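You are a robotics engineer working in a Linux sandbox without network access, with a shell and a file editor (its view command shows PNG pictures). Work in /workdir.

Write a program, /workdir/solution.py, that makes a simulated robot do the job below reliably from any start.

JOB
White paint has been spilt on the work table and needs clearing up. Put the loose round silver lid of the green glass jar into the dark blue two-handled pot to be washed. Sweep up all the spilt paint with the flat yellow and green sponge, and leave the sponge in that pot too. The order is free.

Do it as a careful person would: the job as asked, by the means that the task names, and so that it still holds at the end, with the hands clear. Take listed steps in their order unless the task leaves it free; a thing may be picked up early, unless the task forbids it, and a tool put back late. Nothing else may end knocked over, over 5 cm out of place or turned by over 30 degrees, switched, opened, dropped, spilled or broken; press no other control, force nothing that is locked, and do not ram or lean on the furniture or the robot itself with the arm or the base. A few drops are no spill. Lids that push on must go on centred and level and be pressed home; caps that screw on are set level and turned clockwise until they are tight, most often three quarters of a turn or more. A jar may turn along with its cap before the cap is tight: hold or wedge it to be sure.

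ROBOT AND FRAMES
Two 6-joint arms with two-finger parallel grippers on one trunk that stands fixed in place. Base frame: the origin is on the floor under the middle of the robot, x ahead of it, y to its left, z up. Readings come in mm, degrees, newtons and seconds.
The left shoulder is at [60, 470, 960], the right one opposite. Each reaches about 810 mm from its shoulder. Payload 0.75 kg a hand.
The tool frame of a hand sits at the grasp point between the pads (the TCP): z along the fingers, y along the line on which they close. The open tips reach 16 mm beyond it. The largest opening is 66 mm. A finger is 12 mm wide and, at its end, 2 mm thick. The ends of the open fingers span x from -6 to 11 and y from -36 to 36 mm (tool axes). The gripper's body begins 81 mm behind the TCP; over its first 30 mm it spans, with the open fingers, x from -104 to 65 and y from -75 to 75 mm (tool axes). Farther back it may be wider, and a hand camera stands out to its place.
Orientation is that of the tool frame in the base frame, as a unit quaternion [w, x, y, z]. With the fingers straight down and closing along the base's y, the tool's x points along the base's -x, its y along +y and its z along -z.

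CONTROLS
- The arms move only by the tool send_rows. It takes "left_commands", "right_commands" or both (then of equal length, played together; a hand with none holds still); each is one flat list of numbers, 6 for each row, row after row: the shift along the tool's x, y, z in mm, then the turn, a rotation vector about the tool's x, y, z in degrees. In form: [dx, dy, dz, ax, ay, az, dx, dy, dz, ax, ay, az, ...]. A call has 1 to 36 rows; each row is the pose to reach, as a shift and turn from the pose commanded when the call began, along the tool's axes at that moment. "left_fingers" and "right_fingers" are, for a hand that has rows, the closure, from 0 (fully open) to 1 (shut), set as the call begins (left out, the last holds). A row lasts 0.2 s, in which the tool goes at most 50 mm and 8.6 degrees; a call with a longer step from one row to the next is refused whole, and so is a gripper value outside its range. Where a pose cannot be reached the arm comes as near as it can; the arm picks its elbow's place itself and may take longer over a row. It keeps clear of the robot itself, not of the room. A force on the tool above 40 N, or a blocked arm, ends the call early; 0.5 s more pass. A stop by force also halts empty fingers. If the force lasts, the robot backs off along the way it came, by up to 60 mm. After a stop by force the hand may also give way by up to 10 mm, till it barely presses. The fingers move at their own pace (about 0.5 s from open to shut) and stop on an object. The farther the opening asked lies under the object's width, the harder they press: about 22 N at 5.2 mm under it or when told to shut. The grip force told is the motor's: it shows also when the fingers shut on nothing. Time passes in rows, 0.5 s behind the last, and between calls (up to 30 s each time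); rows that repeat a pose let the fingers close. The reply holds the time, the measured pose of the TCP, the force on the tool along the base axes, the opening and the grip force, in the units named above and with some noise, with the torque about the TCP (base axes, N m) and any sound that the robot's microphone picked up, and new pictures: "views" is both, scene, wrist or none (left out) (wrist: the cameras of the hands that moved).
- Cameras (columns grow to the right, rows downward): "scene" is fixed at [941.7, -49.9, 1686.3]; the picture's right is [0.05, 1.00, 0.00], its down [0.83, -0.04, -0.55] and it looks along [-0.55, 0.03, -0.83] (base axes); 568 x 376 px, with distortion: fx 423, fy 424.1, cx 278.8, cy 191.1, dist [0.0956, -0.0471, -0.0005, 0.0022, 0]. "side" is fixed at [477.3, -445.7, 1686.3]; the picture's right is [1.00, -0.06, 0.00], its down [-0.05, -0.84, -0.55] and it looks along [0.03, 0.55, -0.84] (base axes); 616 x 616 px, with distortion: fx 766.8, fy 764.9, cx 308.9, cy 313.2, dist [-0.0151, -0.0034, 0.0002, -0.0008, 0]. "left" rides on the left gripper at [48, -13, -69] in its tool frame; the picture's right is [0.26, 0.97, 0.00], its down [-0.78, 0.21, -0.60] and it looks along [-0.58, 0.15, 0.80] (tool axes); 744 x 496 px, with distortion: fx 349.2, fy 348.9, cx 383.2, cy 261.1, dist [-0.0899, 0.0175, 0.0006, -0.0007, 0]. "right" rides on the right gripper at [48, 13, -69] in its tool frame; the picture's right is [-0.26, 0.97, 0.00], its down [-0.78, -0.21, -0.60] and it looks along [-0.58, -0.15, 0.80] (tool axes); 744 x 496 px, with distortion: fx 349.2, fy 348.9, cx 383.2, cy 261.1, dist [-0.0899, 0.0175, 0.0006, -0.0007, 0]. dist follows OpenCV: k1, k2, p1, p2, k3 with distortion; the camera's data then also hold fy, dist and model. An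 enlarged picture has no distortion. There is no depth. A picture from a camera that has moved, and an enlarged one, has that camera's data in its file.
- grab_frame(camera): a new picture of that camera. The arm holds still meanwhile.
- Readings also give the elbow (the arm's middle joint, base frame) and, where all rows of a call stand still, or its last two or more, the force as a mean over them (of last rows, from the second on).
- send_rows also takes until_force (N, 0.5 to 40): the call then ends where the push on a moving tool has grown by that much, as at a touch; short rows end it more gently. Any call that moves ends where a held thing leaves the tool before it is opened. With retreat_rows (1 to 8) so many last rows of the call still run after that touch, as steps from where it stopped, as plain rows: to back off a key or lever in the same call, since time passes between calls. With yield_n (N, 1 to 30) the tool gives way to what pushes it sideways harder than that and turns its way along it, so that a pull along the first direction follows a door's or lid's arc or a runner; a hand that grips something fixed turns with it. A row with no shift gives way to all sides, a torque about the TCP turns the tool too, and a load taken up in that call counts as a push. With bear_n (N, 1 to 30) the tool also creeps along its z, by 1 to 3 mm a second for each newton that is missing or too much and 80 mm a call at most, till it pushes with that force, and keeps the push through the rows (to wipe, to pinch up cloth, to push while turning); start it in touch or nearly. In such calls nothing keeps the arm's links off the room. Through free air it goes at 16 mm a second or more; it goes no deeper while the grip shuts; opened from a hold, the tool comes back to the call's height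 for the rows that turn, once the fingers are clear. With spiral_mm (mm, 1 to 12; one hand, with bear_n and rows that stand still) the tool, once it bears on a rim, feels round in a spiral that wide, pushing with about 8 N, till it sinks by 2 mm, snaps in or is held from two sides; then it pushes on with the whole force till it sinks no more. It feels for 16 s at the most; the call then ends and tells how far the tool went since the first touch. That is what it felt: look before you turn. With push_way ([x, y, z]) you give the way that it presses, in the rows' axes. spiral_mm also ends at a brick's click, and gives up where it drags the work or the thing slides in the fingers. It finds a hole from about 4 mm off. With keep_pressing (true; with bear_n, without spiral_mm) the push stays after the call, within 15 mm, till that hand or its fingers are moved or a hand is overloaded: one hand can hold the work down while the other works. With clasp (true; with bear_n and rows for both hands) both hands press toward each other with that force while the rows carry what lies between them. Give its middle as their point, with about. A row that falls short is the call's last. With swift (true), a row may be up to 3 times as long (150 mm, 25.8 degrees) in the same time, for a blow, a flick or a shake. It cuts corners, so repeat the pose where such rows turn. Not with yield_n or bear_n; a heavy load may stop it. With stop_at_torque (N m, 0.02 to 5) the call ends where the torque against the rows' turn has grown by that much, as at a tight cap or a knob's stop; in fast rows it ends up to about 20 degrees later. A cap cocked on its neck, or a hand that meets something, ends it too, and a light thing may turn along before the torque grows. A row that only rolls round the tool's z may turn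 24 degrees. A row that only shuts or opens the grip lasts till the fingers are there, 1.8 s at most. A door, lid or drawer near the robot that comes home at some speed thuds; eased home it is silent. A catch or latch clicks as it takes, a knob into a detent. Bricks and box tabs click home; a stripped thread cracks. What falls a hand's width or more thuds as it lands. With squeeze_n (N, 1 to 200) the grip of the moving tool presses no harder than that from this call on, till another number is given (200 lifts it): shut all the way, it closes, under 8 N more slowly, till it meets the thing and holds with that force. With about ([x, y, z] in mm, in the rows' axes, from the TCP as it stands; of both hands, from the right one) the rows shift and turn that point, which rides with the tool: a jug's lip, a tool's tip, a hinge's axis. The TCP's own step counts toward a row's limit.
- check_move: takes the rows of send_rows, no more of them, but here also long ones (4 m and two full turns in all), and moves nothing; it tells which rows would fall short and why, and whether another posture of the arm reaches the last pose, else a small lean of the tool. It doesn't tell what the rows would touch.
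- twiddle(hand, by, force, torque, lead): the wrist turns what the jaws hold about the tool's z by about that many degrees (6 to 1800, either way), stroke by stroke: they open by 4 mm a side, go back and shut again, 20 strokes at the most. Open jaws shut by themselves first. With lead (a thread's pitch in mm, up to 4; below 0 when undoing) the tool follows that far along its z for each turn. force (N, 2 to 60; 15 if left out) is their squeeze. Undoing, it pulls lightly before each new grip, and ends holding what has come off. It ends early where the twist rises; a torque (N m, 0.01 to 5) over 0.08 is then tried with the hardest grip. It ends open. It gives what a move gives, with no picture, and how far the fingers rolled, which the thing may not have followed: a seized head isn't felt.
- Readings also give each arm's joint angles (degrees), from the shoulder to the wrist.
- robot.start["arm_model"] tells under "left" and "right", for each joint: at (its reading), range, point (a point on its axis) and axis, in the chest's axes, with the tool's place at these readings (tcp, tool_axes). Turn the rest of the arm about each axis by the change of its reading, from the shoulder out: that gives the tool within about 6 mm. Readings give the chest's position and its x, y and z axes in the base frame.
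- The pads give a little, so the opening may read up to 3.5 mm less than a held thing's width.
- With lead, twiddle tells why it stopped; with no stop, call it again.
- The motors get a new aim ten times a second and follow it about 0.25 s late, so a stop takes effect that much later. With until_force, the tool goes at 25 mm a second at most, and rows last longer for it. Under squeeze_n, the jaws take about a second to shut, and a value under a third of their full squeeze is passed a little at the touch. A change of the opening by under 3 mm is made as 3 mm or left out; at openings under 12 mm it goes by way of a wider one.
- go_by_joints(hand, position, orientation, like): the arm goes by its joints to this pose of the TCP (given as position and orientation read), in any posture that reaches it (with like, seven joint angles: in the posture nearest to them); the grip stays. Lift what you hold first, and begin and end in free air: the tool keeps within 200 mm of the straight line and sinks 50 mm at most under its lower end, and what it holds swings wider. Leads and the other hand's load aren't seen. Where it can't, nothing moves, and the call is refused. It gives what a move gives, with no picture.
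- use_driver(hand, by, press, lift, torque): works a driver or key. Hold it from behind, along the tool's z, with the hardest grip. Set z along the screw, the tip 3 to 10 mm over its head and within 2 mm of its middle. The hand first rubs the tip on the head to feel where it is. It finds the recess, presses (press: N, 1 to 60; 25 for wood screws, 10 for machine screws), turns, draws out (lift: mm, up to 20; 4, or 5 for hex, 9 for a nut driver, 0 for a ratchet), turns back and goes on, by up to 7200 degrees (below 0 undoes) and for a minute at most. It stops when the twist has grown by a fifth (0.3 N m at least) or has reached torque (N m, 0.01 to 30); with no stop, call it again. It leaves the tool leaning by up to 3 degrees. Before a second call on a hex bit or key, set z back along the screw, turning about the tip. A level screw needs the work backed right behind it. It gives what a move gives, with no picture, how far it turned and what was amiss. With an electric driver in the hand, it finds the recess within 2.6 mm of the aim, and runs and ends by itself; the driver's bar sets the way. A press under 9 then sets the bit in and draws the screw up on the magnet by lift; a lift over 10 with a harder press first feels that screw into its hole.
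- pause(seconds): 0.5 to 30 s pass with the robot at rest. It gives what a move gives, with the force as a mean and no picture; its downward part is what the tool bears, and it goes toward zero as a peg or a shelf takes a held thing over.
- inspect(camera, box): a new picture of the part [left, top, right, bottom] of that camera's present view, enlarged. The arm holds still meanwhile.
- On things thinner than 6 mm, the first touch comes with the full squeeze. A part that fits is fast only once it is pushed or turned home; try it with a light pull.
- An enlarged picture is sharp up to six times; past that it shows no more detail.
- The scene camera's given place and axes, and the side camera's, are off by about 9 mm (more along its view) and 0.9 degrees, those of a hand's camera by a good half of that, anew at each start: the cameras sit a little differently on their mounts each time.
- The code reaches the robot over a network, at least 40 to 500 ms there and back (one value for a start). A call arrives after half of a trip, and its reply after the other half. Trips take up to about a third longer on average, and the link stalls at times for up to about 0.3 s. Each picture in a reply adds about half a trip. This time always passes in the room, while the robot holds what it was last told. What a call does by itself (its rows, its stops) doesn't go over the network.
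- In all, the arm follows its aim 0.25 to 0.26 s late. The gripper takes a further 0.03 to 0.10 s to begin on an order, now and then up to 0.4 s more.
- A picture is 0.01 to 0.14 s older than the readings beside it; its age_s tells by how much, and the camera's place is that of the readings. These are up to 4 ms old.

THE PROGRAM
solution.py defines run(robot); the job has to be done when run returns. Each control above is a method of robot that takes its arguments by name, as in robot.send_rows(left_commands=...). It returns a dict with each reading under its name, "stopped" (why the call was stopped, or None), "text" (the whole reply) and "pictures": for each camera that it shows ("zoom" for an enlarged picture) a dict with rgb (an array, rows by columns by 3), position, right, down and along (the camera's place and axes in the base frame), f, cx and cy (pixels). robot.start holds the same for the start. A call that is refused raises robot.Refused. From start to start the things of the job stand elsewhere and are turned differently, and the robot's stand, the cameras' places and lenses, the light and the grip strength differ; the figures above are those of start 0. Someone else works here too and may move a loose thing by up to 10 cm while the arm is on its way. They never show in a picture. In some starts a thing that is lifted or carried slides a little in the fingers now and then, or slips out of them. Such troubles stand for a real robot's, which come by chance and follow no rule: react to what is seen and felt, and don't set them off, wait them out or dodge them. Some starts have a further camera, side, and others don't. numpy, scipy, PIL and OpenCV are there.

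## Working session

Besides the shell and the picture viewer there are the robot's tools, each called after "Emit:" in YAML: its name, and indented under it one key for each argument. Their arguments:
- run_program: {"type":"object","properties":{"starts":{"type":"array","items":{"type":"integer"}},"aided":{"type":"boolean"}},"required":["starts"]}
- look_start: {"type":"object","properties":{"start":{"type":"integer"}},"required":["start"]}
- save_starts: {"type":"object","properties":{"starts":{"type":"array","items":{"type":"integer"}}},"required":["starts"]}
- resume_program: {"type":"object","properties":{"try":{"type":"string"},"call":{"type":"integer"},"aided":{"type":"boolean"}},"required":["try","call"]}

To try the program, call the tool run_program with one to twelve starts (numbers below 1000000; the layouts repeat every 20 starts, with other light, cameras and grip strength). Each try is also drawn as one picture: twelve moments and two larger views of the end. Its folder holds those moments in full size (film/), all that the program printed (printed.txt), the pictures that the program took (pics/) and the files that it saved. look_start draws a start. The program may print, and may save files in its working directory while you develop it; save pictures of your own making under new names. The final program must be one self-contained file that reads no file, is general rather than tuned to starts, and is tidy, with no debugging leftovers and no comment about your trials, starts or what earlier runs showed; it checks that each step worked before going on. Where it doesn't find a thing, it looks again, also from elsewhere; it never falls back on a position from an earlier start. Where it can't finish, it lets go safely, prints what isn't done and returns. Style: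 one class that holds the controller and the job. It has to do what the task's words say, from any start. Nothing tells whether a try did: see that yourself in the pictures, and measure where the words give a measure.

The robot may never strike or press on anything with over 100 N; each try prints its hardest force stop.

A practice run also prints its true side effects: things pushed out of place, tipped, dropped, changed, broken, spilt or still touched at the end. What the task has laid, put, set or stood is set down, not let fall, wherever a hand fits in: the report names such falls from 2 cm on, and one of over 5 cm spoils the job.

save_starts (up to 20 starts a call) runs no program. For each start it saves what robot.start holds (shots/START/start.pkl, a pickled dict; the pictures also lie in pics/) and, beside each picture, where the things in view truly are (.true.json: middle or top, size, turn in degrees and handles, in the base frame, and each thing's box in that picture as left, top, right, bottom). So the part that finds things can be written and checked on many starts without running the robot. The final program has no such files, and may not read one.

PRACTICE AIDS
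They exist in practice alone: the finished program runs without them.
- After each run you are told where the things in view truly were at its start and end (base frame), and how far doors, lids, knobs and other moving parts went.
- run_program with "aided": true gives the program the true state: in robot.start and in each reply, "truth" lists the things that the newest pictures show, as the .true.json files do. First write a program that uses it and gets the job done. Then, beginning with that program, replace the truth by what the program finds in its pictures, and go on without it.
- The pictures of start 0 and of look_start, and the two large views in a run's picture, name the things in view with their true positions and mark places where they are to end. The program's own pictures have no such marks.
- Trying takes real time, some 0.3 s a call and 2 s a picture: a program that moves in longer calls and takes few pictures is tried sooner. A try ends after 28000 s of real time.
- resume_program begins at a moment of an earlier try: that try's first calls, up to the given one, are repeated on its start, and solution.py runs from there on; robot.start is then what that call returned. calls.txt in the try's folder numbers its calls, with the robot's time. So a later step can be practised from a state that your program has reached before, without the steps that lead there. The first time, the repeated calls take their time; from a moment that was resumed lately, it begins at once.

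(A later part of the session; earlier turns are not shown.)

Emit:
run_program:
  starts: [21,28,29,31,32,33,35,36,38,40]
  aided: true

```text
start 21: the program ran to its end; ended at 337 s after 131 calls; force stops 1, the hardest at 40 N; side effects: none; picture: runs/022_start21/film.png
truly, at the start (base frame, mm): jar lid middle [590.0, 230.0, 867.0], turned 90.0 degrees; enamel dye pot middle [655.0, 70.0, 910.0], turned -180.0 degrees; sponge middle [632.0, -85.0, 876.0]
truly, at the end (base frame, mm): jar lid middle [687.0, 39.0, 871.0], turned 79.0 degrees; enamel dye pot middle [649.0, 71.0, 910.0], turned 180.0 degrees; sponge middle [645.0, 72.0, 906.0]; pigment jar middle [757.0, 335.0, 914.0], turned -41.0 degrees; coat button middle [800.0, -285.0, 862.0], turned 142.0 degrees; coat button middle [800.0, -320.0, 862.0], turned 56.0 degrees; plywood hang tag middle [800.0, 229.0, 862.0], turned -101.0 degrees; coat button middle [835.0, -285.0, 862.0], turned -48.0 degrees; coat button middle [835.0, -320.0, 862.0], turned 165.0 degrees; badge blank middle [810.0, -170.0, 863.0], turned -90.0 degrees; plywood hang tag middle [850.0, 259.0, 862.0], turned -79.0 degrees; leather fob middle [800.0, -500.0, 863.0], turned 90.0 degrees; embossing folder middle [840.0, 470.0, 862.0], turned 90.0 degrees; leather fob middle [845.0, -480.0, 863.0], turned 87.0 degrees; plywood hang tag middle [900.0, 289.0, 862.0], turned -75.0 degrees; badge blank middle [840.0, -95.0, 863.0], turned -90.0 degrees
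truly, parts that move: badge press ram slides from 0 (shut) to 42 (open) mm: -0 at the start, -0 to -0 on the way, -0 at the end
The job is done.

start 28: the program ran to its end; ended at 375 s after 142 calls; force stops 0; side effects: none; picture: runs/022_start28/film.png
truly, at the start (base frame, mm): jar lid middle [590.0, 230.0, 867.0], turned 90.0 degrees; enamel dye pot middle [639.0, 71.0, 910.0], turned -174.0 degrees; sponge middle [600.0, -90.0, 876.0]
truly, at the end (base frame, mm): jar lid middle [675.0, 44.0, 871.0], turned 66.0 degrees; enamel dye pot middle [635.0, 73.0, 910.0], turned 180.0 degrees; sponge middle [630.0, 71.0, 906.0]; pigment jar middle [624.0, 331.0, 914.0], turned 86.0 degrees; coat button middle [800.0, -285.0, 862.0], turned 142.0 degrees; coat button middle [800.0, -320.0, 862.0], turned 56.0 degrees; plywood hang tag middle [800.0, 229.0, 862.0], turned -101.0 degrees; coat button middle [835.0, -285.0, 862.0], turned -48.0 degrees; coat button middle [835.0, -320.0, 862.0], turned 165.0 degrees; badge blank middle [810.0, -170.0, 863.0], turned -90.0 degrees; plywood hang tag middle [850.0, 259.0, 862.0], turned -79.0 degrees; leather fob middle [800.0, -500.0, 863.0], turned 90.0 degrees; embossing folder middle [840.0, 470.0, 862.0], turned 90.0 degrees; leather fob middle [845.0, -480.0, 863.0], turned 87.0 degrees; plywood hang tag middle [900.0, 289.0, 862.0], turned -75.0 degrees; badge blank middle [840.0, -95.0, 863.0], turned -90.0 degrees
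truly, parts that move: hole punch ram slides from 0 (shut) to 42 (open) mm: -0 at the start, -0 to -0 on the way, -0 at the end
The job is done.

start 29: the program ran to its end; ended at 405 s after 156 calls; force stops 0; side effects: none; picture: runs/022_start29/film.png
truly, at the start (base frame, mm): jar lid middle [590.0, 230.0, 867.0], turned 90.0 degrees; enamel dye pot middle [655.0, 70.0, 910.0], turned -180.0 degrees; sponge middle [642.0, -82.0, 876.0]
truly, at the end (base frame, mm): jar lid middle [751.0, 73.0, 871.0], turned 78.0 degrees; enamel dye pot middle [700.0, 102.0, 910.0], turned 173.0 degrees; sponge middle [673.0, 63.0, 886.0]; pigment jar middle [717.0, 352.0, 914.0], turned -158.0 degrees; coat button middle [800.0, -285.0, 862.0], turned 142.0 degrees; coat button middle [800.0, -320.0, 862.0], turned 56.0 degrees; plywood hang tag middle [800.0, 229.0, 862.0], turned -101.0 degrees; coat button middle [835.0, -285.0, 862.0], turned -48.0 degrees; coat button middle [835.0, -320.0, 862.0], turned 165.0 degrees; badge blank middle [810.0, -170.0, 863.0], turned -90.0 degrees; plywood hang tag middle [850.0, 259.0, 862.0], turned -79.0 degrees; leather fob middle [800.0, -500.0, 863.0], turned 90.0 degrees; embossing folder middle [840.0, 470.0, 862.0], turned 90.0 degrees; leather fob middle [845.0, -480.0, 863.0], turned 87.0 degrees; plywood hang tag middle [900.0, 289.0, 862.0], turned -75.0 degrees; badge blank middle [840.0, -95.0, 863.0], turned -90.0 degrees
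truly, parts that move: badge press ram slides from 0 (shut) to 42 (open) mm: -0 at the start, -0 to -0 on the way, -0 at the end
Trouble: the pot is not where it was.
The job is done.

start 31: the program ran to its end; ended at 438 s after 149 calls; force stops 0; side effects: none; picture: runs/022_start31/film.png
truly, at the start (base frame, mm): jar lid middle [590.0, 230.0, 867.0], turned 90.0 degrees; enamel dye pot middle [655.0, 70.0, 910.0], turned -180.0 degrees; sponge middle [600.0, -90.0, 876.0]
truly, at the end (base frame, mm): jar lid middle [700.0, 70.0, 871.0], turned 67.0 degrees; enamel dye pot middle [647.0, 69.0, 910.0], turned 175.0 degrees; sponge middle [649.0, 49.0, 896.0]; pigment jar middle [682.0, 437.0, 914.0], turned -67.0 degrees; coat button middle [800.0, -285.0, 862.0], turned 142.0 degrees; coat button middle [800.0, -320.0, 862.0], turned 56.0 degrees; plywood hang tag middle [800.0, 229.0, 862.0], turned -101.0 degrees; coat button middle [835.0, -285.0, 862.0], turned -48.0 degrees; coat button middle [835.0, -320.0, 862.0], turned 165.0 degrees; badge blank middle [810.0, -170.0, 863.0], turned -90.0 degrees; plywood hang tag middle [850.0, 259.0, 862.0], turned -79.0 degrees; leather fob middle [800.0, -500.0, 863.0], turned 90.0 degrees; embossing folder middle [840.0, 470.0, 862.0], turned 90.0 degrees; leather fob middle [845.0, -480.0, 863.0], turned 87.0 degrees; plywood hang tag middle [900.0, 289.0, 862.0], turned -75.0 degrees; badge blank middle [840.0, -95.0, 863.0], turned -90.0 degrees
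truly, parts that move: hole punch lever turns from 0 (shut) to 43 (open) degrees: -0 at the start, -0 to -0 on the way, -0 at the end; badge press ram slides from 0 (shut) to 42 (open) mm: -0 at the start, -0 to -0 on the way, -0 at the end
The job is done.

start 32: the program ran to its end; ended at 394 s after 145 calls; force stops 0; side effects: none; picture: runs/022_start32/film.png
truly, at the start (base frame, mm): jar lid middle [590.0, 230.0, 867.0], turned 90.0 degrees; enamel dye pot middle [644.0, 73.0, 910.0], turned -4.0 degrees; sponge middle [595.0, -82.0, 876.0]
truly, at the end (base frame, mm): jar lid middle [672.0, 33.0, 871.0], turned 82.0 degrees; enamel dye pot middle [637.0, 72.0, 910.0], turned -11.0 degrees; sponge middle [643.0, 75.0, 906.0]; pigment jar middle [621.0, 413.0, 914.0], turned -113.0 degrees; coat button middle [800.0, -285.0, 862.0], turned 142.0 degrees; coat button middle [800.0, -320.0, 862.0], turned 56.0 degrees; plywood hang tag middle [800.0, 229.0, 862.0], turned -101.0 degrees; coat button middle [835.0, -285.0, 862.0], turned -48.0 degrees; coat button middle [835.0, -320.0, 862.0], turned 165.0 degrees; badge blank middle [810.0, -170.0, 863.0], turned -90.0 degrees; plywood hang tag middle [850.0, 259.0, 862.0], turned -79.0 degrees; leather fob middle [800.0, -500.0, 863.0], turned 90.0 degrees; embossing folder middle [840.0, 470.0, 862.0], turned 90.0 degrees; leather fob middle [845.0, -480.0, 863.0], turned 87.0 degrees; plywood hang tag middle [900.0, 289.0, 862.0], turned -75.0 degrees; badge blank middle [840.0, -95.0, 863.0], turned -90.0 degrees
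truly, parts that move: badge press ram slides from 0 (shut) to 42 (open) mm: -0 at the start, -0 to -0 on the way, -0 at the end
The job is done.

start 33: the program ran to its end; ended at 437 s after 147 calls; force stops 0; side effects: none; picture: runs/022_start33/film.png
truly, at the start (base frame, mm): jar lid middle [590.0, 230.0, 867.0], turned 90.0 degrees; enamel dye pot middle [655.0, 70.0, 910.0], turned -180.0 degrees; sponge middle [661.0, -83.0, 876.0]
truly, at the end (base frame, mm): jar lid middle [687.0, 48.0, 871.0], turned 77.0 degrees; enamel dye pot middle [650.0, 77.0, 910.0], turned -179.0 degrees; sponge middle [650.0, 85.0, 906.0]; pigment jar middle [660.0, 379.0, 914.0], turned -101.0 degrees; coat button middle [800.0, -285.0, 862.0], turned 142.0 degrees; coat button middle [800.0, -320.0, 862.0], turned 56.0 degrees; plywood hang tag middle [800.0, 229.0, 862.0], turned -101.0 degrees; coat button middle [835.0, -285.0, 862.0], turned -48.0 degrees; coat button middle [835.0, -320.0, 862.0], turned 165.0 degrees; badge blank middle [810.0, -170.0, 863.0], turned -90.0 degrees; plywood hang tag middle [850.0, 259.0, 862.0], turned -79.0 degrees; leather fob middle [800.0, -500.0, 863.0], turned 90.0 degrees; embossing folder middle [840.0, 470.0, 862.0], turned 90.0 degrees; plywood hang tag middle [900.0, 289.0, 862.0], turned -75.0 degrees; leather fob middle [845.0, -480.0, 863.0], turned 87.0 degrees; badge blank middle [840.0, -95.0, 863.0], turned -90.0 degrees
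truly, parts that move: badge press ram slides from 0 (shut) to 42 (open) mm: -0 at the start, -0 to -0 on the way, -0 at the end
The job is done.

start 35: the program ran to its end; ended at 324 s after 131 calls; force stops 0; side effects: none; picture: runs/022_start35/film.png
truly, at the start (base frame, mm): jar lid middle [590.0, 230.0, 867.0], turned 90.0 degrees; enamel dye pot middle [655.0, 70.0, 910.0], turned -180.0 degrees; sponge middle [613.0, -88.0, 876.0]
truly, at the end (base frame, mm): jar lid middle [689.0, 33.0, 871.0], turned 75.0 degrees; enamel dye pot middle [653.0, 69.0, 910.0], turned 174.0 degrees; sponge middle [656.0, 74.0, 906.0]; pigment jar middle [653.0, 407.0, 914.0], turned -91.0 degrees; coat button middle [800.0, -285.0, 862.0], turned 142.0 degrees; coat button middle [800.0, -320.0, 862.0], turned 56.0 degrees; plywood hang tag middle [800.0, 229.0, 862.0], turned -101.0 degrees; coat button middle [835.0, -285.0, 862.0], turned -48.0 degrees; coat button middle [835.0, -320.0, 862.0], turned 165.0 degrees; badge blank middle [810.0, -170.0, 863.0], turned -90.0 degrees; plywood hang tag middle [850.0, 259.0, 862.0], turned -79.0 degrees; leather fob middle [800.0, -500.0, 863.0], turned 90.0 degrees; embossing folder middle [840.0, 470.0, 862.0], turned 90.0 degrees; plywood hang tag middle [900.0, 289.0, 862.0], turned -75.0 degrees; leather fob middle [845.0, -480.0, 863.0], turned 87.0 degrees; badge blank middle [840.0, -95.0, 863.0], turned -90.0 degrees
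The job is done.

start 36: the program ran to its end; ended at 373 s after 150 calls; force stops 0; side effects: none; picture: runs/022_start36/film.png
truly, at the start (base frame, mm): jar lid middle [590.0, 230.0, 867.0], turned 90.0 degrees; enamel dye pot middle [655.0, 70.0, 910.0], turned -180.0 degrees; sponge middle [594.0, -79.0, 876.0]
truly, at the end (base frame, mm): jar lid middle [740.0, 71.0, 871.0], turned 61.0 degrees; enamel dye pot middle [704.0, 105.0, 910.0], turned 177.0 degrees; sponge middle [699.0, 106.0, 905.0]; pigment jar middle [630.0, 310.0, 914.0], turned 4.0 degrees; coat button middle [800.0, -285.0, 862.0], turned 142.0 degrees; coat button middle [800.0, -320.0, 862.0], turned 56.0 degrees; plywood hang tag middle [800.0, 229.0, 862.0], turned -101.0 degrees; coat button middle [835.0, -285.0, 862.0], turned -48.0 degrees; coat button middle [835.0, -320.0, 862.0], turned 165.0 degrees; badge blank middle [810.0, -170.0, 863.0], turned -90.0 degrees; plywood hang tag middle [850.0, 259.0, 862.0], turned -79.0 degrees; leather fob middle [800.0, -500.0, 863.0], turned 90.0 degrees; embossing folder middle [840.0, 470.0, 862.0], turned 90.0 degrees; plywood hang tag middle [900.0, 289.0, 862.0], turned -75.0 degrees; leather fob middle [845.0, -480.0, 863.0], turned 87.0 degrees; badge blank middle [840.0, -95.0, 863.0], turned -90.0 degrees
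Trouble: the pot is not where it was.
The job is done.

start 38: the program ran to its end; ended at 342 s after 140 calls; force stops 0; side effects: none; picture: runs/022_start38/film.png
truly, at the start (base frame, mm): jar lid middle [590.0, 230.0, 867.0], turned 90.0 degrees; enamel dye pot middle [655.0, 70.0, 910.0], turned -180.0 degrees; sponge middle [600.0, -90.0, 876.0]
truly, at the end (base frame, mm): jar lid middle [697.0, 80.0, 871.0], turned 82.0 degrees; enamel dye pot middle [646.0, 72.0, 910.0], turned 176.0 degrees; sponge middle [648.0, 59.0, 896.0]; pigment jar middle [609.0, 412.0, 914.0], turned 19.0 degrees; coat button middle [800.0, -285.0, 862.0], turned 142.0 degrees; coat button middle [800.0, -320.0, 862.0], turned 56.0 degrees; plywood hang tag middle [800.0, 229.0, 862.0], turned -101.0 degrees; coat button middle [835.0, -285.0, 862.0], turned -48.0 degrees; coat button middle [835.0, -320.0, 862.0], turned 165.0 degrees; badge blank middle [810.0, -170.0, 863.0], turned -90.0 degrees; plywood hang tag middle [850.0, 259.0, 862.0], turned -79.0 degrees; leather fob middle [800.0, -500.0, 863.0], turned 90.0 degrees; plywood hang tag middle [900.0, 289.0, 862.0], turned -75.0 degrees; leather fob middle [845.0, -480.0, 863.0], turned 87.0 degrees; badge blank middle [840.0, -95.0, 863.0], turned -90.0 degrees; leather fob middle [890.0, -460.0, 863.0], turned 101.0 degrees
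truly, parts that move: hole punch lever turns from 0 (shut) to 43 (open) degrees: -0 at the start, -0 to -0 on the way, -0 at the end
The job is done.

start 40: the program ran to its end; ended at 640 s after 239 calls; force stops 0; side effects: dye pot was pushed out of place; picture: runs/022_start40/film.png
truly, at the start (base frame, mm): jar lid middle [590.0, 180.0, 867.0], turned 90.0 degrees; enamel dye pot middle [611.0, 17.0, 910.0], turned 174.0 degrees; sponge middle [600.0, -140.0, 876.0]
truly, at the end (base frame, mm): jar lid middle [588.0, 219.0, 867.0], turned 87.0 degrees; enamel dye pot middle [644.0, -32.0, 910.0], turned 112.0 degrees; sponge middle [649.0, -34.0, 896.0]; pigment jar middle [714.0, 214.0, 914.0], turned 19.0 degrees; coat button middle [800.0, -335.0, 862.0], turned 142.0 degrees; coat button middle [800.0, -370.0, 862.0], turned 56.0 degrees; badge blank middle [810.0, -220.0, 863.0], turned -90.0 degrees; plywood hang tag middle [800.0, 179.0, 862.0], turned -101.0 degrees; coat button middle [835.0, -335.0, 862.0], turned -48.0 degrees; coat button middle [835.0, -370.0, 862.0], turned 165.0 degrees; plywood hang tag middle [850.0, 209.0, 862.0], turned -79.0 degrees; embossing folder middle [840.0, 420.0, 862.0], turned 90.0 degrees; badge blank middle [840.0, -145.0, 863.0], turned -90.0 degrees; badge blank middle [810.0, -70.0, 863.0], turned -90.0 degrees; plywood hang tag middle [900.0, 239.0, 862.0], turned -75.0 degrees; leather fob middle [800.0, -550.0, 863.0], turned 90.0 degrees
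truly, parts that move: hole punch ram slides from 0 (shut) to 42 (open) mm: -0 at the start, -0 to -0 on the way, -0 at the end; hole punch lever turns from 0 (shut) to 43 (open) degrees: -0 at the start, -0 to -0 on the way, -0 at the end
Trouble: the lid is not to be seen.
Trouble: the lid is not to be seen.
Trouble: the lid is not to be seen.
Trouble: the lid is not to be seen.
Trouble: the pot is not where it was.
Not done: the lid is not in the pot.
```

```bash
cd /workdir; head -75 runs/022_start40/dbg.txt | cut -c1-150; grep -n -E "^way|release|drops|TROUBLE" runs/022_start40/dbg.txt | cut -c1-120
```

```text
      match [610.  18.] 0 0.89
    5 l to [ 478.   70. 1068.  -45.   26.    0.] e [ 0.6  1.8 -3.5] 0.7 Fz -7.1 w 66.1 0.1
      match [600.  26.] 0 0.83
      fit v01 [610.6  27.1 960.    0.    0.    0. ] d [10.6  1.1  0. ] bias [-1.9  1.5 -2.9] q 0.96
      match [678.  48.] 0 0.07
   11 l to [ 543.  298. 1066.  -21.   14.    0.] e [ 2.2 -3.3 -2.7] 0.7 Fz -10.7 w 66.1 0.0
      match [596. 186.] 0 0.36
      match [724. 218.] 0 0.63
   16 l to [559. 220. 994. -28.  14.   0.] e [-0.9  1.4 -2.5] 0.6 Fz -4.2 w 66.1 0.0
      match [756.   0.] 0 0.34
   21 l to [ 553.  390. 1069.  -11.   12.   -0.] e [-0.7  0.6  5.4] 1.0 Fz -7.8 w 66.1 0.0
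      match [598. 182.] 0 0.32
   26 l to [ 583.  264. 1045.  -23.   24.    0.] e [ 2.2  0.9 -5.1] 0.7 Fz -6.8 w 66.1 0.2
      match [594. 186.] 0 0.34
   31 l to [ 512.  221. 1066.  -30.   14.    0.] e [-1.5  2.4  1.1] 0.8 Fz -8.0 w 66.1 0.1
      match [592. 190.] 0 0.33
      match [590. 178.] 0 0.97
      match [710. 208.] 0 0.66
   36 l to [554. 213. 994. -29.  14.   0.] e [-0.7 -3.9  2. ] 0.5 Fz -4.6 w 66.1 0.1
      match [590. 188.] 0 0.33
      match [742.  18.] 0 0.53
      match [714. 226.] 0 0.70
   42 l to [658.  89. 943. -34.  50.  -0.] e [5.  4.6 2.3] 0.7 Fz 0.8 w 65.7 0.1
      match [746. -32.] 0 0.38
      fit v10 [728.8 -77.3 875.    0.    0.    0. ] d [-17.2 -45.3   0. ] bias [79.1  1.5 24.7] q 0.26
TROUBLE the lid is not to be seen
   45 l send 66 w 65.7 0.0
   48 l to [634. 113. 998. -34.  52.   1.] e [-1.4 -0.6  1.3] 0.4 Fz 2.1 w 66.1 0.0
   50 l send 66 w 66.1 0.1
   52 r send 66 w 66.1 0.2
   54 r send 66 w 66.1 0.0
   58 l to [ 471.   84. 1069.  -45.   24.    0.] e [-1.  -0.2  1.6] 0.6 Fz -10.4 w 66.1 0.0
      match [640. -32.] 0 0.82
      fit v11 [636.4 -30.  960.    0.    0.    0. ] d [-3.6  2.   0. ] bias [-5.6  1.3 -3.1] q 0.86
   62 l to [ 456.   73. 1110.  -46.   30.   -0.] e [-1.4  1.3  2.5] 0.1 Fz -5.3 w 66.1 0.1
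      match [634. -30.] 0 0.84
      fit v12 [636.3 -32.2 960.    0.    0.    0. ] d [ 2.3 -2.2  0. ] bias [-2.3  1.5 -2.9] q 0.91
      match [706. -20.] 0 0.05
   68 l to [ 543.  298. 1066.  -21.   14.    0.] e [ 2.3 -2.  -0.9] 1.1 Fz -10.2 w 66.1 0.0
      match [596. 186.] 0 0.38
      match [724. 220.] 0 0.64
   73 l to [559. 220. 994. -28.  14.   0.] e [-1.9  0.8 -0.7] 0.0 Fz -4.1 w 66.1 0.1
      match [588. 182.] 0 0.43
      fit v14 [593.9 186.2 875.    0.    0.    0. ] d [5.9 4.2 0. ] bias [-3.3  2.4 -4. ] q 1.00
way left (30, -5, 90) [590.   37.8]
   77 l send 34 w 34.0 0.0
   83 l to [ 493.   32.  991. -117.    4.   30.] e [1.3 0.5 0.5] 0.5 Fz -2.7 w 34.0 0.1
      fit v15 [636.9 -26.4 960.    0.    0.  -24. ] d [0.6 5.8 0. ] bias [-4.1  1.9 -3.8] q 0.77
   87 l to [ 512.   19.  953. -117.    4.   30.] e [ 0.9 -2.   0.8] 0.3 Fz -2.6 w 34.0 0.1
   89 l send 0 w 9.5 24.8
   94 l to [ 468.   87.  955. -116.    5.   30.] e [-1.   0.9  3.1] 0.8 Fz -2.7 w 9.5 24.8
   95 l send 34 w 34.6 0.2
   98 l to [ 448.  102. 1002. -117.    5.   32.] e [-0.1  0.7  1.4] 0.3 Fz 0.7 w 34.6 0.0
  100 l send 66 w 65.5 0.0
  105 l to [ 457.   90. 1073.  -45.   20.    0.] e [ 0.8  0.4 -0.7] 0.5 Fz -7.7 w 65.5 0.0
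      match [588.  32.] 0 0.75
      fit v16 [583.1  29.4 960.    0.    0.    0. ] d [-4.9 -2.6  0. ] bias [-2.3  1.1 -2.3] q 0.95
  111 l to [ 543.  298. 1066.  -21.   14.    0.] e [-2.4 -0.2 -0.2] 0.4 Fz -4.8 w 65.5 0.1
      match [594. 186.] 0 0.36
      match [720. 218.] 0 0.63
  116 l to [557. 220. 994. -28.  14.  -0.] e [ 2.2  1.1 -3.6] 0.3 Fz -3.7 w 65.5 0.1
      match [752. -30.] 0 0.48
      fit v18 [657.1 107.4 875.    0.    0.    0. ] d [-94.9 137.4   0. ] bias [-2.5 33.9 -1.9] q 0.65
  121 l to [ 553.  390. 1069.  -11.   12.   -0.] e [0.8 1.4 3.4] 0.5 Fz -7.5 w 65.5 0.1
      match [596. 180.] 0 0.41
      match [772. 250.] 0 0.10
  126 l to [560. 214. 994. -28.  14.   0.] e [-0.2  0.1 -6.3] 0.5 Fz -4.3 w 65.5 0.0
      match [698.  22.] 0 0.54
      fit v20 [515.5 181.5 875.    0.    0.    0. ] d [-182.5  159.5    0. ] bias [-148.4    1.1   -2.2] q 0.13
  131 l to [ 583.  264. 1045.  -23.   24.    0.] e [-1.4 -1.   1.9] 0.2 Fz 0.7 w 65.5 0.0
      match [596. 184.] 0 0.36
      match [718. 220.] 0 0.64
  135 l to [560. 218. 994. -28.  14.   0.] e [3.7 3.3 0.1] 0.1 Fz -7.1 w 65.5 0.1
      match [756. -30.] 0 0.52
      fit v22 [659.7 104.4 875.    0.    0.    0. ] d [-96.3 134.4   0. ] bias [-2.5 32.2 -1.9] q 0.81
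26:TROUBLE the lid is not to be seen
45:way left (30, -5, 90) [590.   37.8]
87:TROUBLE the lid is not to be seen
106:way left (20, 5, 90) [590.   36.4]
136:TROUBLE the lid is not to be seen
165:TROUBLE the lid is not to be seen
184:way left (25, 5, -90) [590.   96.8]
188:TROUBLE the pot is not where it was
203:way left (25, 5, -90) [590.   99.9]
216:way (0, 24, 0) 0.0 [np.float64(60.287757210185774), np.float64(91.85067744747644)]
238:drops 62 [ 586. -272.] [ 626. -212.]
247:drops 0 [ 568. -288.] [ 640. -212.]
256:drops 0 [ 568. -288.] [ 640. -212.]
272:release sponge [598.9  99.2 904.6] 865.0 reach 562 D 640
279:way left (35, 5, -90) [636.3 -32.2]
```

View /workdir/runs/022_start40/film.png

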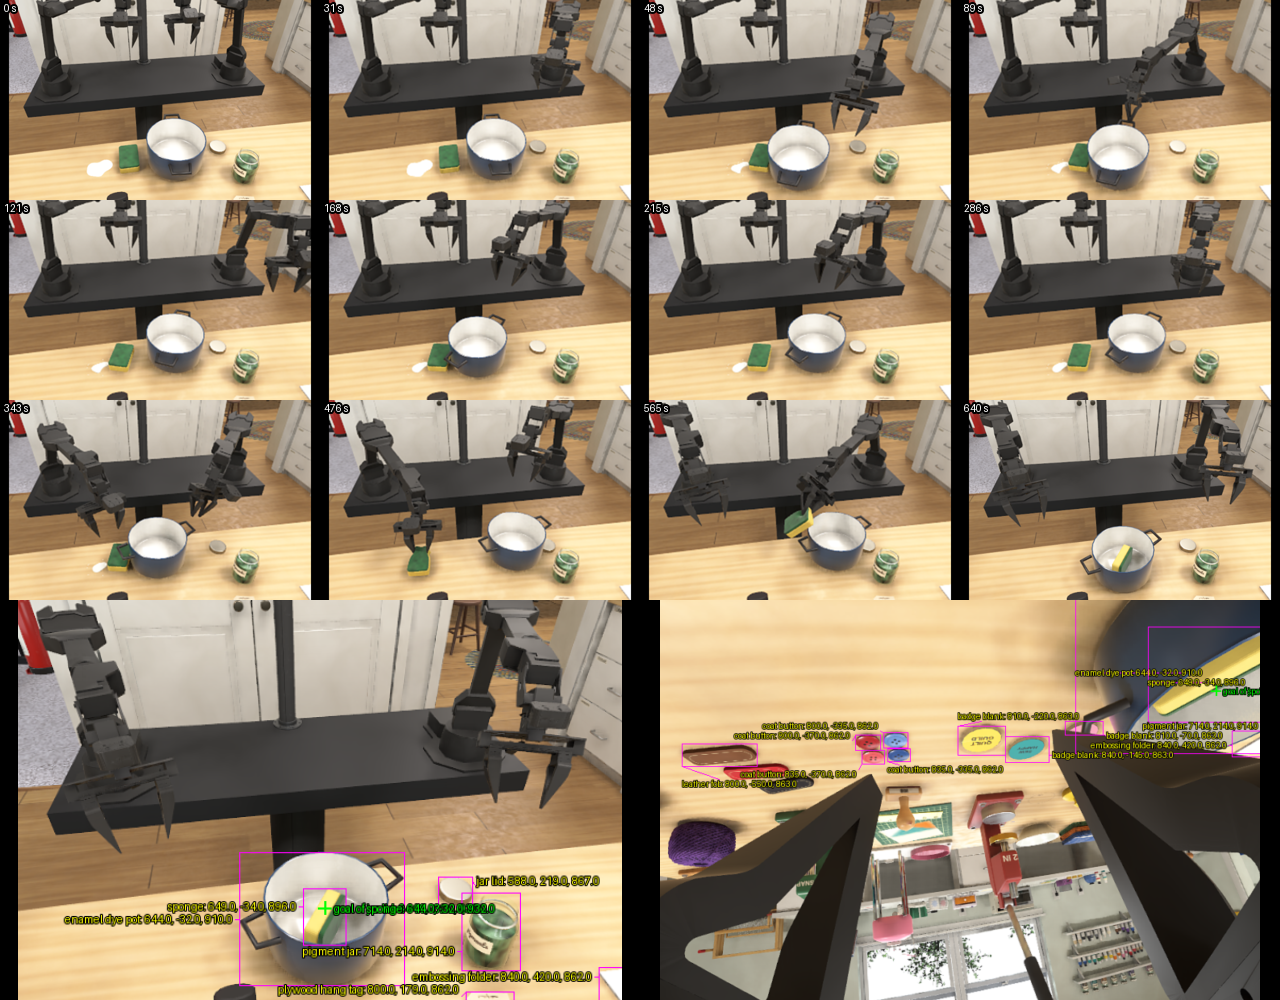

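```bash
cd /workdir && wc -l src/*.py && cat mk.sh && cat src/a_head.py src/a2_const.py src/b_ctl.py
```

```text
   22 src/a2_const.py
  223 src/a_head.py
  139 src/b_ctl.py
  261 src/c_see.py
  162 src/d_plan.py
  117 src/e_sponge.py
   29 src/f_lid.py
  119 src/g_pot.py
   95 src/h_job.py
    4 src/z_run.py
 1171 total
#!/bin/bash
# mk.sh extra-files... : builds solution.py
cd /workdir; cat src/a_head.py src/a2_const.py src/[b-z]_*.py "$@" > solution.py; python3 -m py_compile solution.py
"""Sweeps up the spilt paint with the sponge, then puts sponge and jar lid into the pot.

Lengths are in mm and angles in degrees. A pose is a 4 x 4 matrix in the robot's base frame.
"""
from contextlib import suppress
from functools import partial
from itertools import product
from types import SimpleNamespace

import cv2
import numpy as np
from scipy.ndimage import gaussian_filter1d
from scipy.optimize import differential_evolution, least_squares
from scipy.spatial.transform import Rotation

# The arms.
SHOULDER = {'left': np.array([60., 470, 960]), 'right': np.array([60., -470, 960])}
UPPER_ARM, FOREARM, HAND_LENGTH, ELBOW_BEND = 305.94, 300., 199.75, 11.31
EASY_REACH, FULL_REACH = 572., 586.  # from shoulder to wrist
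NEAR_ENOUGH = 648.  # from the left shoulder to the pot's middle, for the fingers to reach its floor
OPEN = 66.
FINGERTIPS = np.array([3., 0, 16])
# Per joint: how far it gives (degrees per N m), and how far its aim must lead it either way.
GIVE = np.array([.2, .385, .22, .8, .35, 0])
LEAD_FORTH = np.array([.1, .85, .33, .08, .15, 0])
LEAD_BACK = -np.array([.1, 1.45, .42, .08, .15, 0])

# The things.
TABLE, TABLE_FRONT, WORK_BACK = 860., 535., 765.
POT_FLOOR, POT_RIM, POT_INNER, POT_OUTER = TABLE + 5, TABLE + 100, 91., 94.5
HANDLE_REACH, HANDLE_HALF_WIDTH, HANDLE_HEIGHT = 132., 30., TABLE + 88
LID_RADIUS, LID_FLAT, LID_HEIGHT = 29., 27.5, 15.
JAR_RADIUS, JAR_FILL, JAR_TOP = 34., TABLE + 66, TABLE + 108
SPONGE = np.array([47.5, 32.5, 16.])  # half of its length, width and thickness


def shift(x=0., y=0., z=0.):
    pose = np.eye(4)
    pose[:3, 3] = x, y, z
    return pose


def spin(x=0., y=0., z=0.):
    """The turn by a rotation vector."""
    pose = np.eye(4)
    pose[:3, :3] = cv2.Rodrigues(np.radians([x, y, z]))[0]
    return pose


def pointing(heading, tilt, lean=0., roll=0.):
    """A hand that points down, its fingers tilted forward by tilt and sideways by lean."""
    return spin(z=heading) @ spin(y=-tilt) @ spin(x=lean) @ np.diag([-1., 1, -1, 1]) @ spin(z=roll)


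def nudged(pose, change):
    """The pose shifted by change[:3] and turned on the spot by change[3:], in base axes."""
    return shift(*(pose[:3, 3] + change[:3])) @ spin(*change[3:]) @ shift(*-pose[:3, 3]) @ pose


def step_between(start, end):
    """Shift and rotation vector from one pose to another, in the axes of the first."""
    step = np.linalg.solve(start, end)
    return np.r_[step[:3, 3], Rotation.from_matrix(step[:3, :3]).as_rotvec(degrees=True)]


def place(pose, points):
    return points @ pose[:3, :3].T + pose[:3, 3]


def bearing(vector):
    return np.degrees(np.arctan2(vector[1], vector[0]))


def arm_frames(hand, joints):
    """The frames of the six joints, and of the tool after them."""
    waist = shift(*SHOULDER[hand]) @ spin(z=joints[0])
    upper = waist @ spin(y=joints[1] + ELBOW_BEND)
    elbow = upper @ shift(z=UPPER_ARM) @ spin(y=joints[2] - ELBOW_BEND)
    forearm = elbow @ shift(z=FOREARM) @ spin(z=joints[3])
    wrist = forearm @ spin(y=joints[4])
    flange = wrist @ spin(z=joints[5])
    return waist, upper, elbow, forearm, wrist, flange, flange @ shift(z=HAND_LENGTH)


def to_wrist(hand, pose):
    return pose[:3, 3] - HAND_LENGTH * pose[:3, 2] - SHOULDER[hand]


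def hoisted(hand, pose, height):
    """The pose swung up round the shoulder by about that height, which takes no more reach."""
    x, y, _ = pose[:3, 3] - SHOULDER[hand]
    swing = spin(*np.degrees(height / (x * x + y * y)) * np.array([y, -x, 0]))
    return shift(*SHOULDER[hand]) @ swing @ shift(*-SHOULDER[hand]) @ pose


def line_between(start, end, count):
    """That many poses on the straight way, the end included."""
    return [start @ shift(*part[:3]) @ spin(*part[3:])
            for part in np.linspace(0, step_between(start, end), count + 1)[1:]]


def arm_joints(hand, pose):
    """The joint angles for a tool pose, with the elbow up."""
    wrist = to_wrist(hand, pose)
    span = min(np.linalg.norm(wrist), UPPER_ARM + FOREARM - 1e-6)
    slope = np.arctan2(np.hypot(*wrist[:2]), wrist[2])
    excess = UPPER_ARM ** 2 - FOREARM ** 2
    upper = np.degrees(slope - np.arccos((span ** 2 + excess) / (2 * UPPER_ARM * span)))
    fore = np.degrees(slope + np.arccos((span ** 2 - excess) / (2 * FOREARM * span)))
    rest = (spin(z=bearing(wrist)) @ spin(y=fore))[:3, :3].T @ pose[:3, :3]
    return np.array([bearing(wrist), upper - ELBOW_BEND, fore - upper + ELBOW_BEND, bearing(rest[:, 2]),
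                     np.degrees(np.arccos(np.clip(rest[2, 2], -1, 1))), bearing(rest[2, :2] * [-1, 1])])


def outside(*excesses):
    """How far points stay from a body, given by how far each lies beyond each of its bounds."""
    return (np.linalg.norm(np.maximum(excesses, 0), axis=0) + np.minimum(np.max(excesses, 0), 0)).min()


def pot_clearance(pot, points):
    x, y, z = place(np.linalg.inv(pot), points).T
    return min(outside(np.hypot(x, y) - POT_OUTER, z),
               outside(abs(x) - HANDLE_REACH - 4, abs(y) - HANDLE_HALF_WIDTH - 10, abs(z + POT_RIM - HANDLE_HEIGHT) - 5))


def rounded(length, width, radius, z, count=5):
    """Points round a level rectangle with round corners, given by its half sides."""
    points = []
    for quarter, signs in enumerate(((1, 1), (-1, 1), (-1, -1), (1, -1))):
        angles = np.radians(90 * quarter + np.linspace(0, 90, count))
        corner = np.multiply(signs, (length - radius, width - radius))
        points.append(np.c_[corner + radius * np.c_[np.cos(angles), np.sin(angles)], np.full(count, z)])
    return np.vstack(points)


def circle(radius, z=0.):
    return rounded(radius, radius, radius, z, 13)


def wire_frame(*sections):
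    """Points along the edges of a body with rectangular sections (z, x0, x1, y0, y1)."""
    rings = [np.array([[x0, y0, z], [x1, y0, z], [x1, y1, z], [x0, y1, z]], float)
             for z, x0, x1, y0, y1 in sections]
    edges = [edge for ring in rings for edge in zip(ring, np.roll(ring, 1, 0))]
    edges += [edge for rings_pair in zip(rings, rings[1:]) for edge in zip(*rings_pair)]
    return np.vstack([np.linspace(a, b, int(np.linalg.norm(a - b) / 5) + 2) for a, b in edges])


def hand_shape(hand, opening=OPEN):
    """Points on a hand's fingers and body, in its tool frame."""
    finger = FINGER + [0, opening / 2, 0]
    points = np.vstack([finger, finger * [1, -1, 1], LEFT_HAND_BODY])
    return points if hand == 'left' else points * [1, -1, 1]


def finger_edges():
    """Points on the open fingers' outline as their camera sees it, and the outline's directions there."""
    points, directions = [], []
    for side in (1, -1):
        mirror = np.array([1., side, 1])
        for corner, way, length, sense in (((7.6, 35, 16), (.2, .43, -1), 20, -1),
                                           ((7.6, 32.93, 16), (-1, 0, 0), 8, 1),
                                           ((-2.15, 32.93, 16), (-.356, .098, -1), 28, 1)):
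            for distance in np.linspace(2, length, 8):
                points.append((corner + distance * np.array(way)) * mirror)
                directions.append(way * mirror * side * sense)
    return np.array(points), np.array(directions)


def project(view, points):
    """The pixels of points given in the camera's own frame."""
    flat = points[..., :2] / np.maximum(points[..., 2:], 1.)
    x, y = flat[..., 0], flat[..., 1]
    r2 = np.minimum(x * x + y * y, 2.)
    k1, k2, p1, p2, k3 = view.distortion
    gain = 1 + r2 * (k1 + r2 * (k2 + r2 * k3))
    return view.centre + view.focus * np.stack([x * gain + 2 * p1 * x * y + p2 * (r2 + 2 * x * x),
                                                y * gain + p1 * (r2 + 2 * y * y) + 2 * p2 * x * y], -1)


def sample(image, pixels):
    """The image's values at a table of pixels, NaN outside it."""
    return cv2.remap(image, pixels.astype(np.float32), None, cv2.INTER_LINEAR,
                     borderMode=cv2.BORDER_CONSTANT, borderValue=(np.nan,) * 4)


def steepest_fall(image, pixels, normals, reach):
    """Where near each pixel the image falls most steeply along the normal, and how steeply."""
    offsets = np.arange(-reach - 2, reach + 2.01, .5)
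    profiles = sample(image, pixels[:, None] + normals[:, None] * offsets[:, None])
    falls = -2 * np.nan_to_num(gaussian_filter1d(profiles, 1.5, axis=1, order=1, mode='nearest'))
    best = np.argmax(falls[:, 3:-3], 1) + 3
    before, peak, after = (falls[np.arange(len(best)), best + k] for k in (-1, 0, 1))
    between = np.clip((before - after) / np.minimum(before - 2 * peak + after, -1e-9), -1, 1)
    return pixels + normals * (offsets[best] + between / 4)[:, None], peak


def silhouette(points, pixels):
    """Evenly spread points on the outline of a convex body, with outward normals in the picture."""
    starts = cv2.convexHull(pixels.astype(np.float32), returnPoints=False)[:, 0]
    ends = np.roll(starts, -1)
    sides = pixels[ends] - pixels[starts]
    lengths = np.linalg.norm(sides, axis=1)
    passed = np.r_[0, np.cumsum(lengths)]
    marks = (np.arange(120) + .5) / 120 * passed[-1]
    k = np.searchsorted(passed, marks) - 1
    shares = ((marks - passed[k]) / lengths[k])[:, None]
    return (points[starts[k]] * (1 - shares) + points[ends[k]] * shares,
            sides[k][:, ::-1] * [1, -1] / lengths[k, None])


def ramp(values, zero, one):
    return np.clip((values - zero) / (one - zero), 0, 1)


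def mean_over(image, stencil):
    """The mean of the known values under a stencil at each place; NaN where most are unknown."""
    kernel = stencil.astype(np.float32) / stencil.sum()
    total, known = (cv2.filter2D(part.astype(np.float32), -1, kernel, borderType=cv2.BORDER_CONSTANT)
                    for part in (np.nan_to_num(image), np.isfinite(image)))
    return total / np.where(known > .45, known, np.nan)


FINGER = wire_frame((16, -2, 8, 0, 2), (-30, -19, 22, 4, 25), (-50, -27, 28, 6, 28),
                    (-58, -21, 21, 7, 28), (-80, -21, 21, 7, 28))
LEFT_HAND_BODY = np.vstack([  # the rail, the camera and its stalk, the box opposite, the wrist
    wire_frame((-80, -21, 21, -76, 76), (-105, -21, 21, -76, 76)),
    wire_frame((-68, 46, 66, -26, -4), (-90, 46, 66, -26, -4)),
    wire_frame((-84, 21, 46, -16, -2), (-92, 21, 46, -16, -2)),
    wire_frame((-91, -98, -92, -23, 23), (-110, -105, -52, -23, 23), (-135, -72, -24, -23, 23)),
    wire_frame((-105, -24, 24, -21, 21), (-200, -28, 28, -28, 28))])
LID_BODY = np.vstack([circle(LID_RADIUS), circle(LID_RADIUS, -LID_HEIGHT)])
SPONGE_PAD = np.vstack([rounded(47.5, 32.2, 8, 9), rounded(47.5, 32.2, 8, 14.7), rounded(46.2, 30.9, 6.7, 16)])
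SPONGE_BODY = np.vstack([SPONGE_PAD, rounded(47.2, 32.6, 9.2, 9), rounded(47.2, 32.6, 9.2, -15)])
HANDLE_PROBES = np.vstack([  # outside the bent rod, on it and inside it
    np.vstack([np.linspace((inward, -22, 0), (inward, 22, 0), 12)]
              + [np.linspace((10, side * (27 - inward), 0), (26, side * (29 - inward), 0), 6) for side in (1, -1)])
    for inward in (-10, 0, 10)])
HANDOVER = shift(595, -50, 1035) @ spin(z=78) @ spin(y=-45)  # a pose of the sponge that suits both arms
CELL = 2.
GRID = np.dstack(np.mgrid[TABLE_FRONT - 35:WORK_BACK + 50:CELL, -560:560:CELL])
WORK_AREA = (GRID[..., 0] > TABLE_FRONT + 15) & (GRID[..., 0] < WORK_BACK - 15)
STENCIL = np.dstack(np.mgrid[-110:111:CELL, -110:111:CELL])


class PaintCleaner:
    """The arms' controller, the cameras' eyes and the job.

    A step that fails raises RuntimeError with the reason.
    """

    def __init__(self, robot):
        self.robot = robot
        self.reading = robot.start
        # Per hand: what its readings are off by (as for nudged), and its camera in the tool frame.
        self.bias = {hand: np.zeros(6) for hand in SHOULDER}
        self.stated_mount = {
            hand: np.linalg.solve(self.read_pose(hand), self.stated_camera(robot.start['pictures'][hand]))
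            for hand in SHOULDER}
        self.mount = dict(self.stated_mount)
        self.finger_pictures = {hand: [] for hand in SHOULDER}
        self.wood_colours = {hand: [] for hand in SHOULDER}
        self.holding = {hand: None for hand in SHOULDER}
        self.pot = None
        self.pot_heading = None
        self.pot_view = None
        self.jar = None
        self.pot_home = None
        self.lid_spot = None
        self.paint = None

    # ---- Moving

    def read_pose(self, hand):
        pose = shift(*self.reading[hand + '_position'])
        w, x, y, z = self.reading[hand + '_orientation']
        pose[:3, :3] = Rotation.from_quat([x, y, z, w]).as_matrix()
        return pose

    def pose(self, hand):
        """Where the hand truly is, as far as the pictures have shown."""
        return nudged(self.read_pose(hand), self.bias[hand])

    def reach(self, hand, pose):
        return np.linalg.norm(to_wrist(hand, nudged(pose, -self.bias[hand])))

    def within_reach(self, hand, pose):
        """The pose, drawn in where it would all but straighten the elbow."""
        outward = to_wrist(hand, pose)
        return shift(*outward / np.linalg.norm(outward) * min(0., FULL_REACH + 4 - self.reach(hand, pose))) @ pose

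    def strain(self, hand, joints):
        """How far each joint's aim lies from its reading, reckoned from the load on the motors."""
        *frames, _ = arm_frames(hand, joints)
        force = np.array(self.reading[hand + '_wrist_force'])
        wrist = frames[-1][:3, 3]
        torques = [frame[:3, axis] @ (np.cross(wrist - frame[:3, 3], force) / 1000
                                      + self.reading[hand + '_torque'])
                   for frame, axis in zip(frames, (2, 1, 1, 2, 1, 2))]
        return -GIVE * torques

    def rows_along(self, hand, poses):
        """One row for each of these poses, with each joint's aim leading it through its friction."""
        settled = arm_joints(hand, self.read_pose(hand))
        strain = self.strain(hand, settled)
        commanded = arm_frames(hand, settled + strain)[-1]
        lead = np.clip(strain, LEAD_BACK, LEAD_FORTH)
        track = [settled] + [arm_joints(hand, nudged(pose, -self.bias[hand])) for pose in poses]
        rows = []
        for joints, ahead in zip(track, track[1:] + track[-1:]):
            moving = np.abs(ahead - settled) > .1
            lead = np.where(moving, np.where(ahead > settled, LEAD_FORTH, LEAD_BACK), lead)
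            settled = np.where(moving, ahead, settled)
            rows.append(step_between(commanded, arm_frames(hand, joints + lead)[-1]))
        count = int(max(np.linalg.norm(rows[0][:3]) / 45, np.linalg.norm(rows[0][3:]) / 8)) + 1
        return [*np.linspace(0, rows[0], count + 1)[1:-1], *rows]

    def send(self, hand, rows, closure=None, **options):
        """Plays rows, and tells whether they ran to their end."""
        options[hand + '_commands'] = np.ravel(rows).astype(float).tolist()
        if closure is not None:
            options[hand + '_fingers'] = float(closure)
        self.reading = self.robot.send_rows(**options)
        stopped = self.reading['stopped']
        # A soft load can seem to leave the hand, and a stretched arm reads its own friction as force.
        harmless = stopped and ('left the tool' in stopped or self.reach(hand, self.pose(hand)) > EASY_REACH)
        if stopped and not harmless:
            raise RuntimeError(stopped)
        return not stopped

    def move(self, hand, *goals, pace=22.):
        """Goes through the goals in straight lines, at pace mm a row, and minds what the hand holds."""
        poses = [self.pose(hand)]
        for goal in goals:
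            step = step_between(poses[-1], goal)
            count = int(max(np.linalg.norm(step[:3]) / pace, np.linalg.norm(step[3:]) / min(5, pace / 2))) + 1
            poses += line_between(poses[-1], goal, count)
        poses = [self.within_reach(hand, pose) for pose in poses[1:]]
        for _ in range(len(poses) // 10 + 4):
            batch = poses[:30]
            rows = self.rows_along(hand, batch)
            began = self.pose(hand)
            complete = self.send(hand, rows + rows[-1:] * 2)
            self.check_hold(hand)
            if complete:
                if np.linalg.norm(step_between(self.pose(hand), batch[-1])) > 40:
                    raise RuntimeError(f'the {hand} arm does not get there')
                poses = poses[len(batch):]
            else:
                gaps = [np.linalg.norm(step_between(self.pose(hand), pose)) for pose in [began] + batch]
                poses = poses[min(np.argmin(np.round(np.array(gaps) / pace)), len(poses) - 1):]
            if not poses:
                return
        raise RuntimeError(f'the {hand} arm keeps stopping')

    def lift(self, hand, height, pace=12.):
        self.move(hand, hoisted(hand, self.pose(hand), height), pace=pace)

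    def set_fingers(self, hand, opening):
        for _ in range(3):
            if self.send(hand, np.zeros((4, 6)), 1 - opening / OPEN):
                return

    def grips_something(self, hand):
        return self.reading[hand + '_grip_width'] > 3 and self.reading[hand + '_finger_force'] > 1.5

    def take_on(self, hand, name, body, pose):
        """Notes what the hand now holds, and where in its tool frame."""
        self.holding[hand] = SimpleNamespace(name=name, body=body, pose=pose)

    def load(self, hand, scale=1.):
        """The points of what the hand holds, in its tool frame: a list of one body or of none."""
        thing = self.holding[hand]
        return [place(thing.pose, thing.body * scale)] if thing else []

    def check_hold(self, hand):
        if self.holding[hand] and not self.grips_something(hand):
            thing, self.holding[hand] = self.holding[hand], None
            raise RuntimeError(f'the {thing.name} slipped out of the {hand} hand')

    def let_go(self, hand, opening=OPEN):
        self.holding[hand] = None
        self.set_fingers(hand, opening)
```

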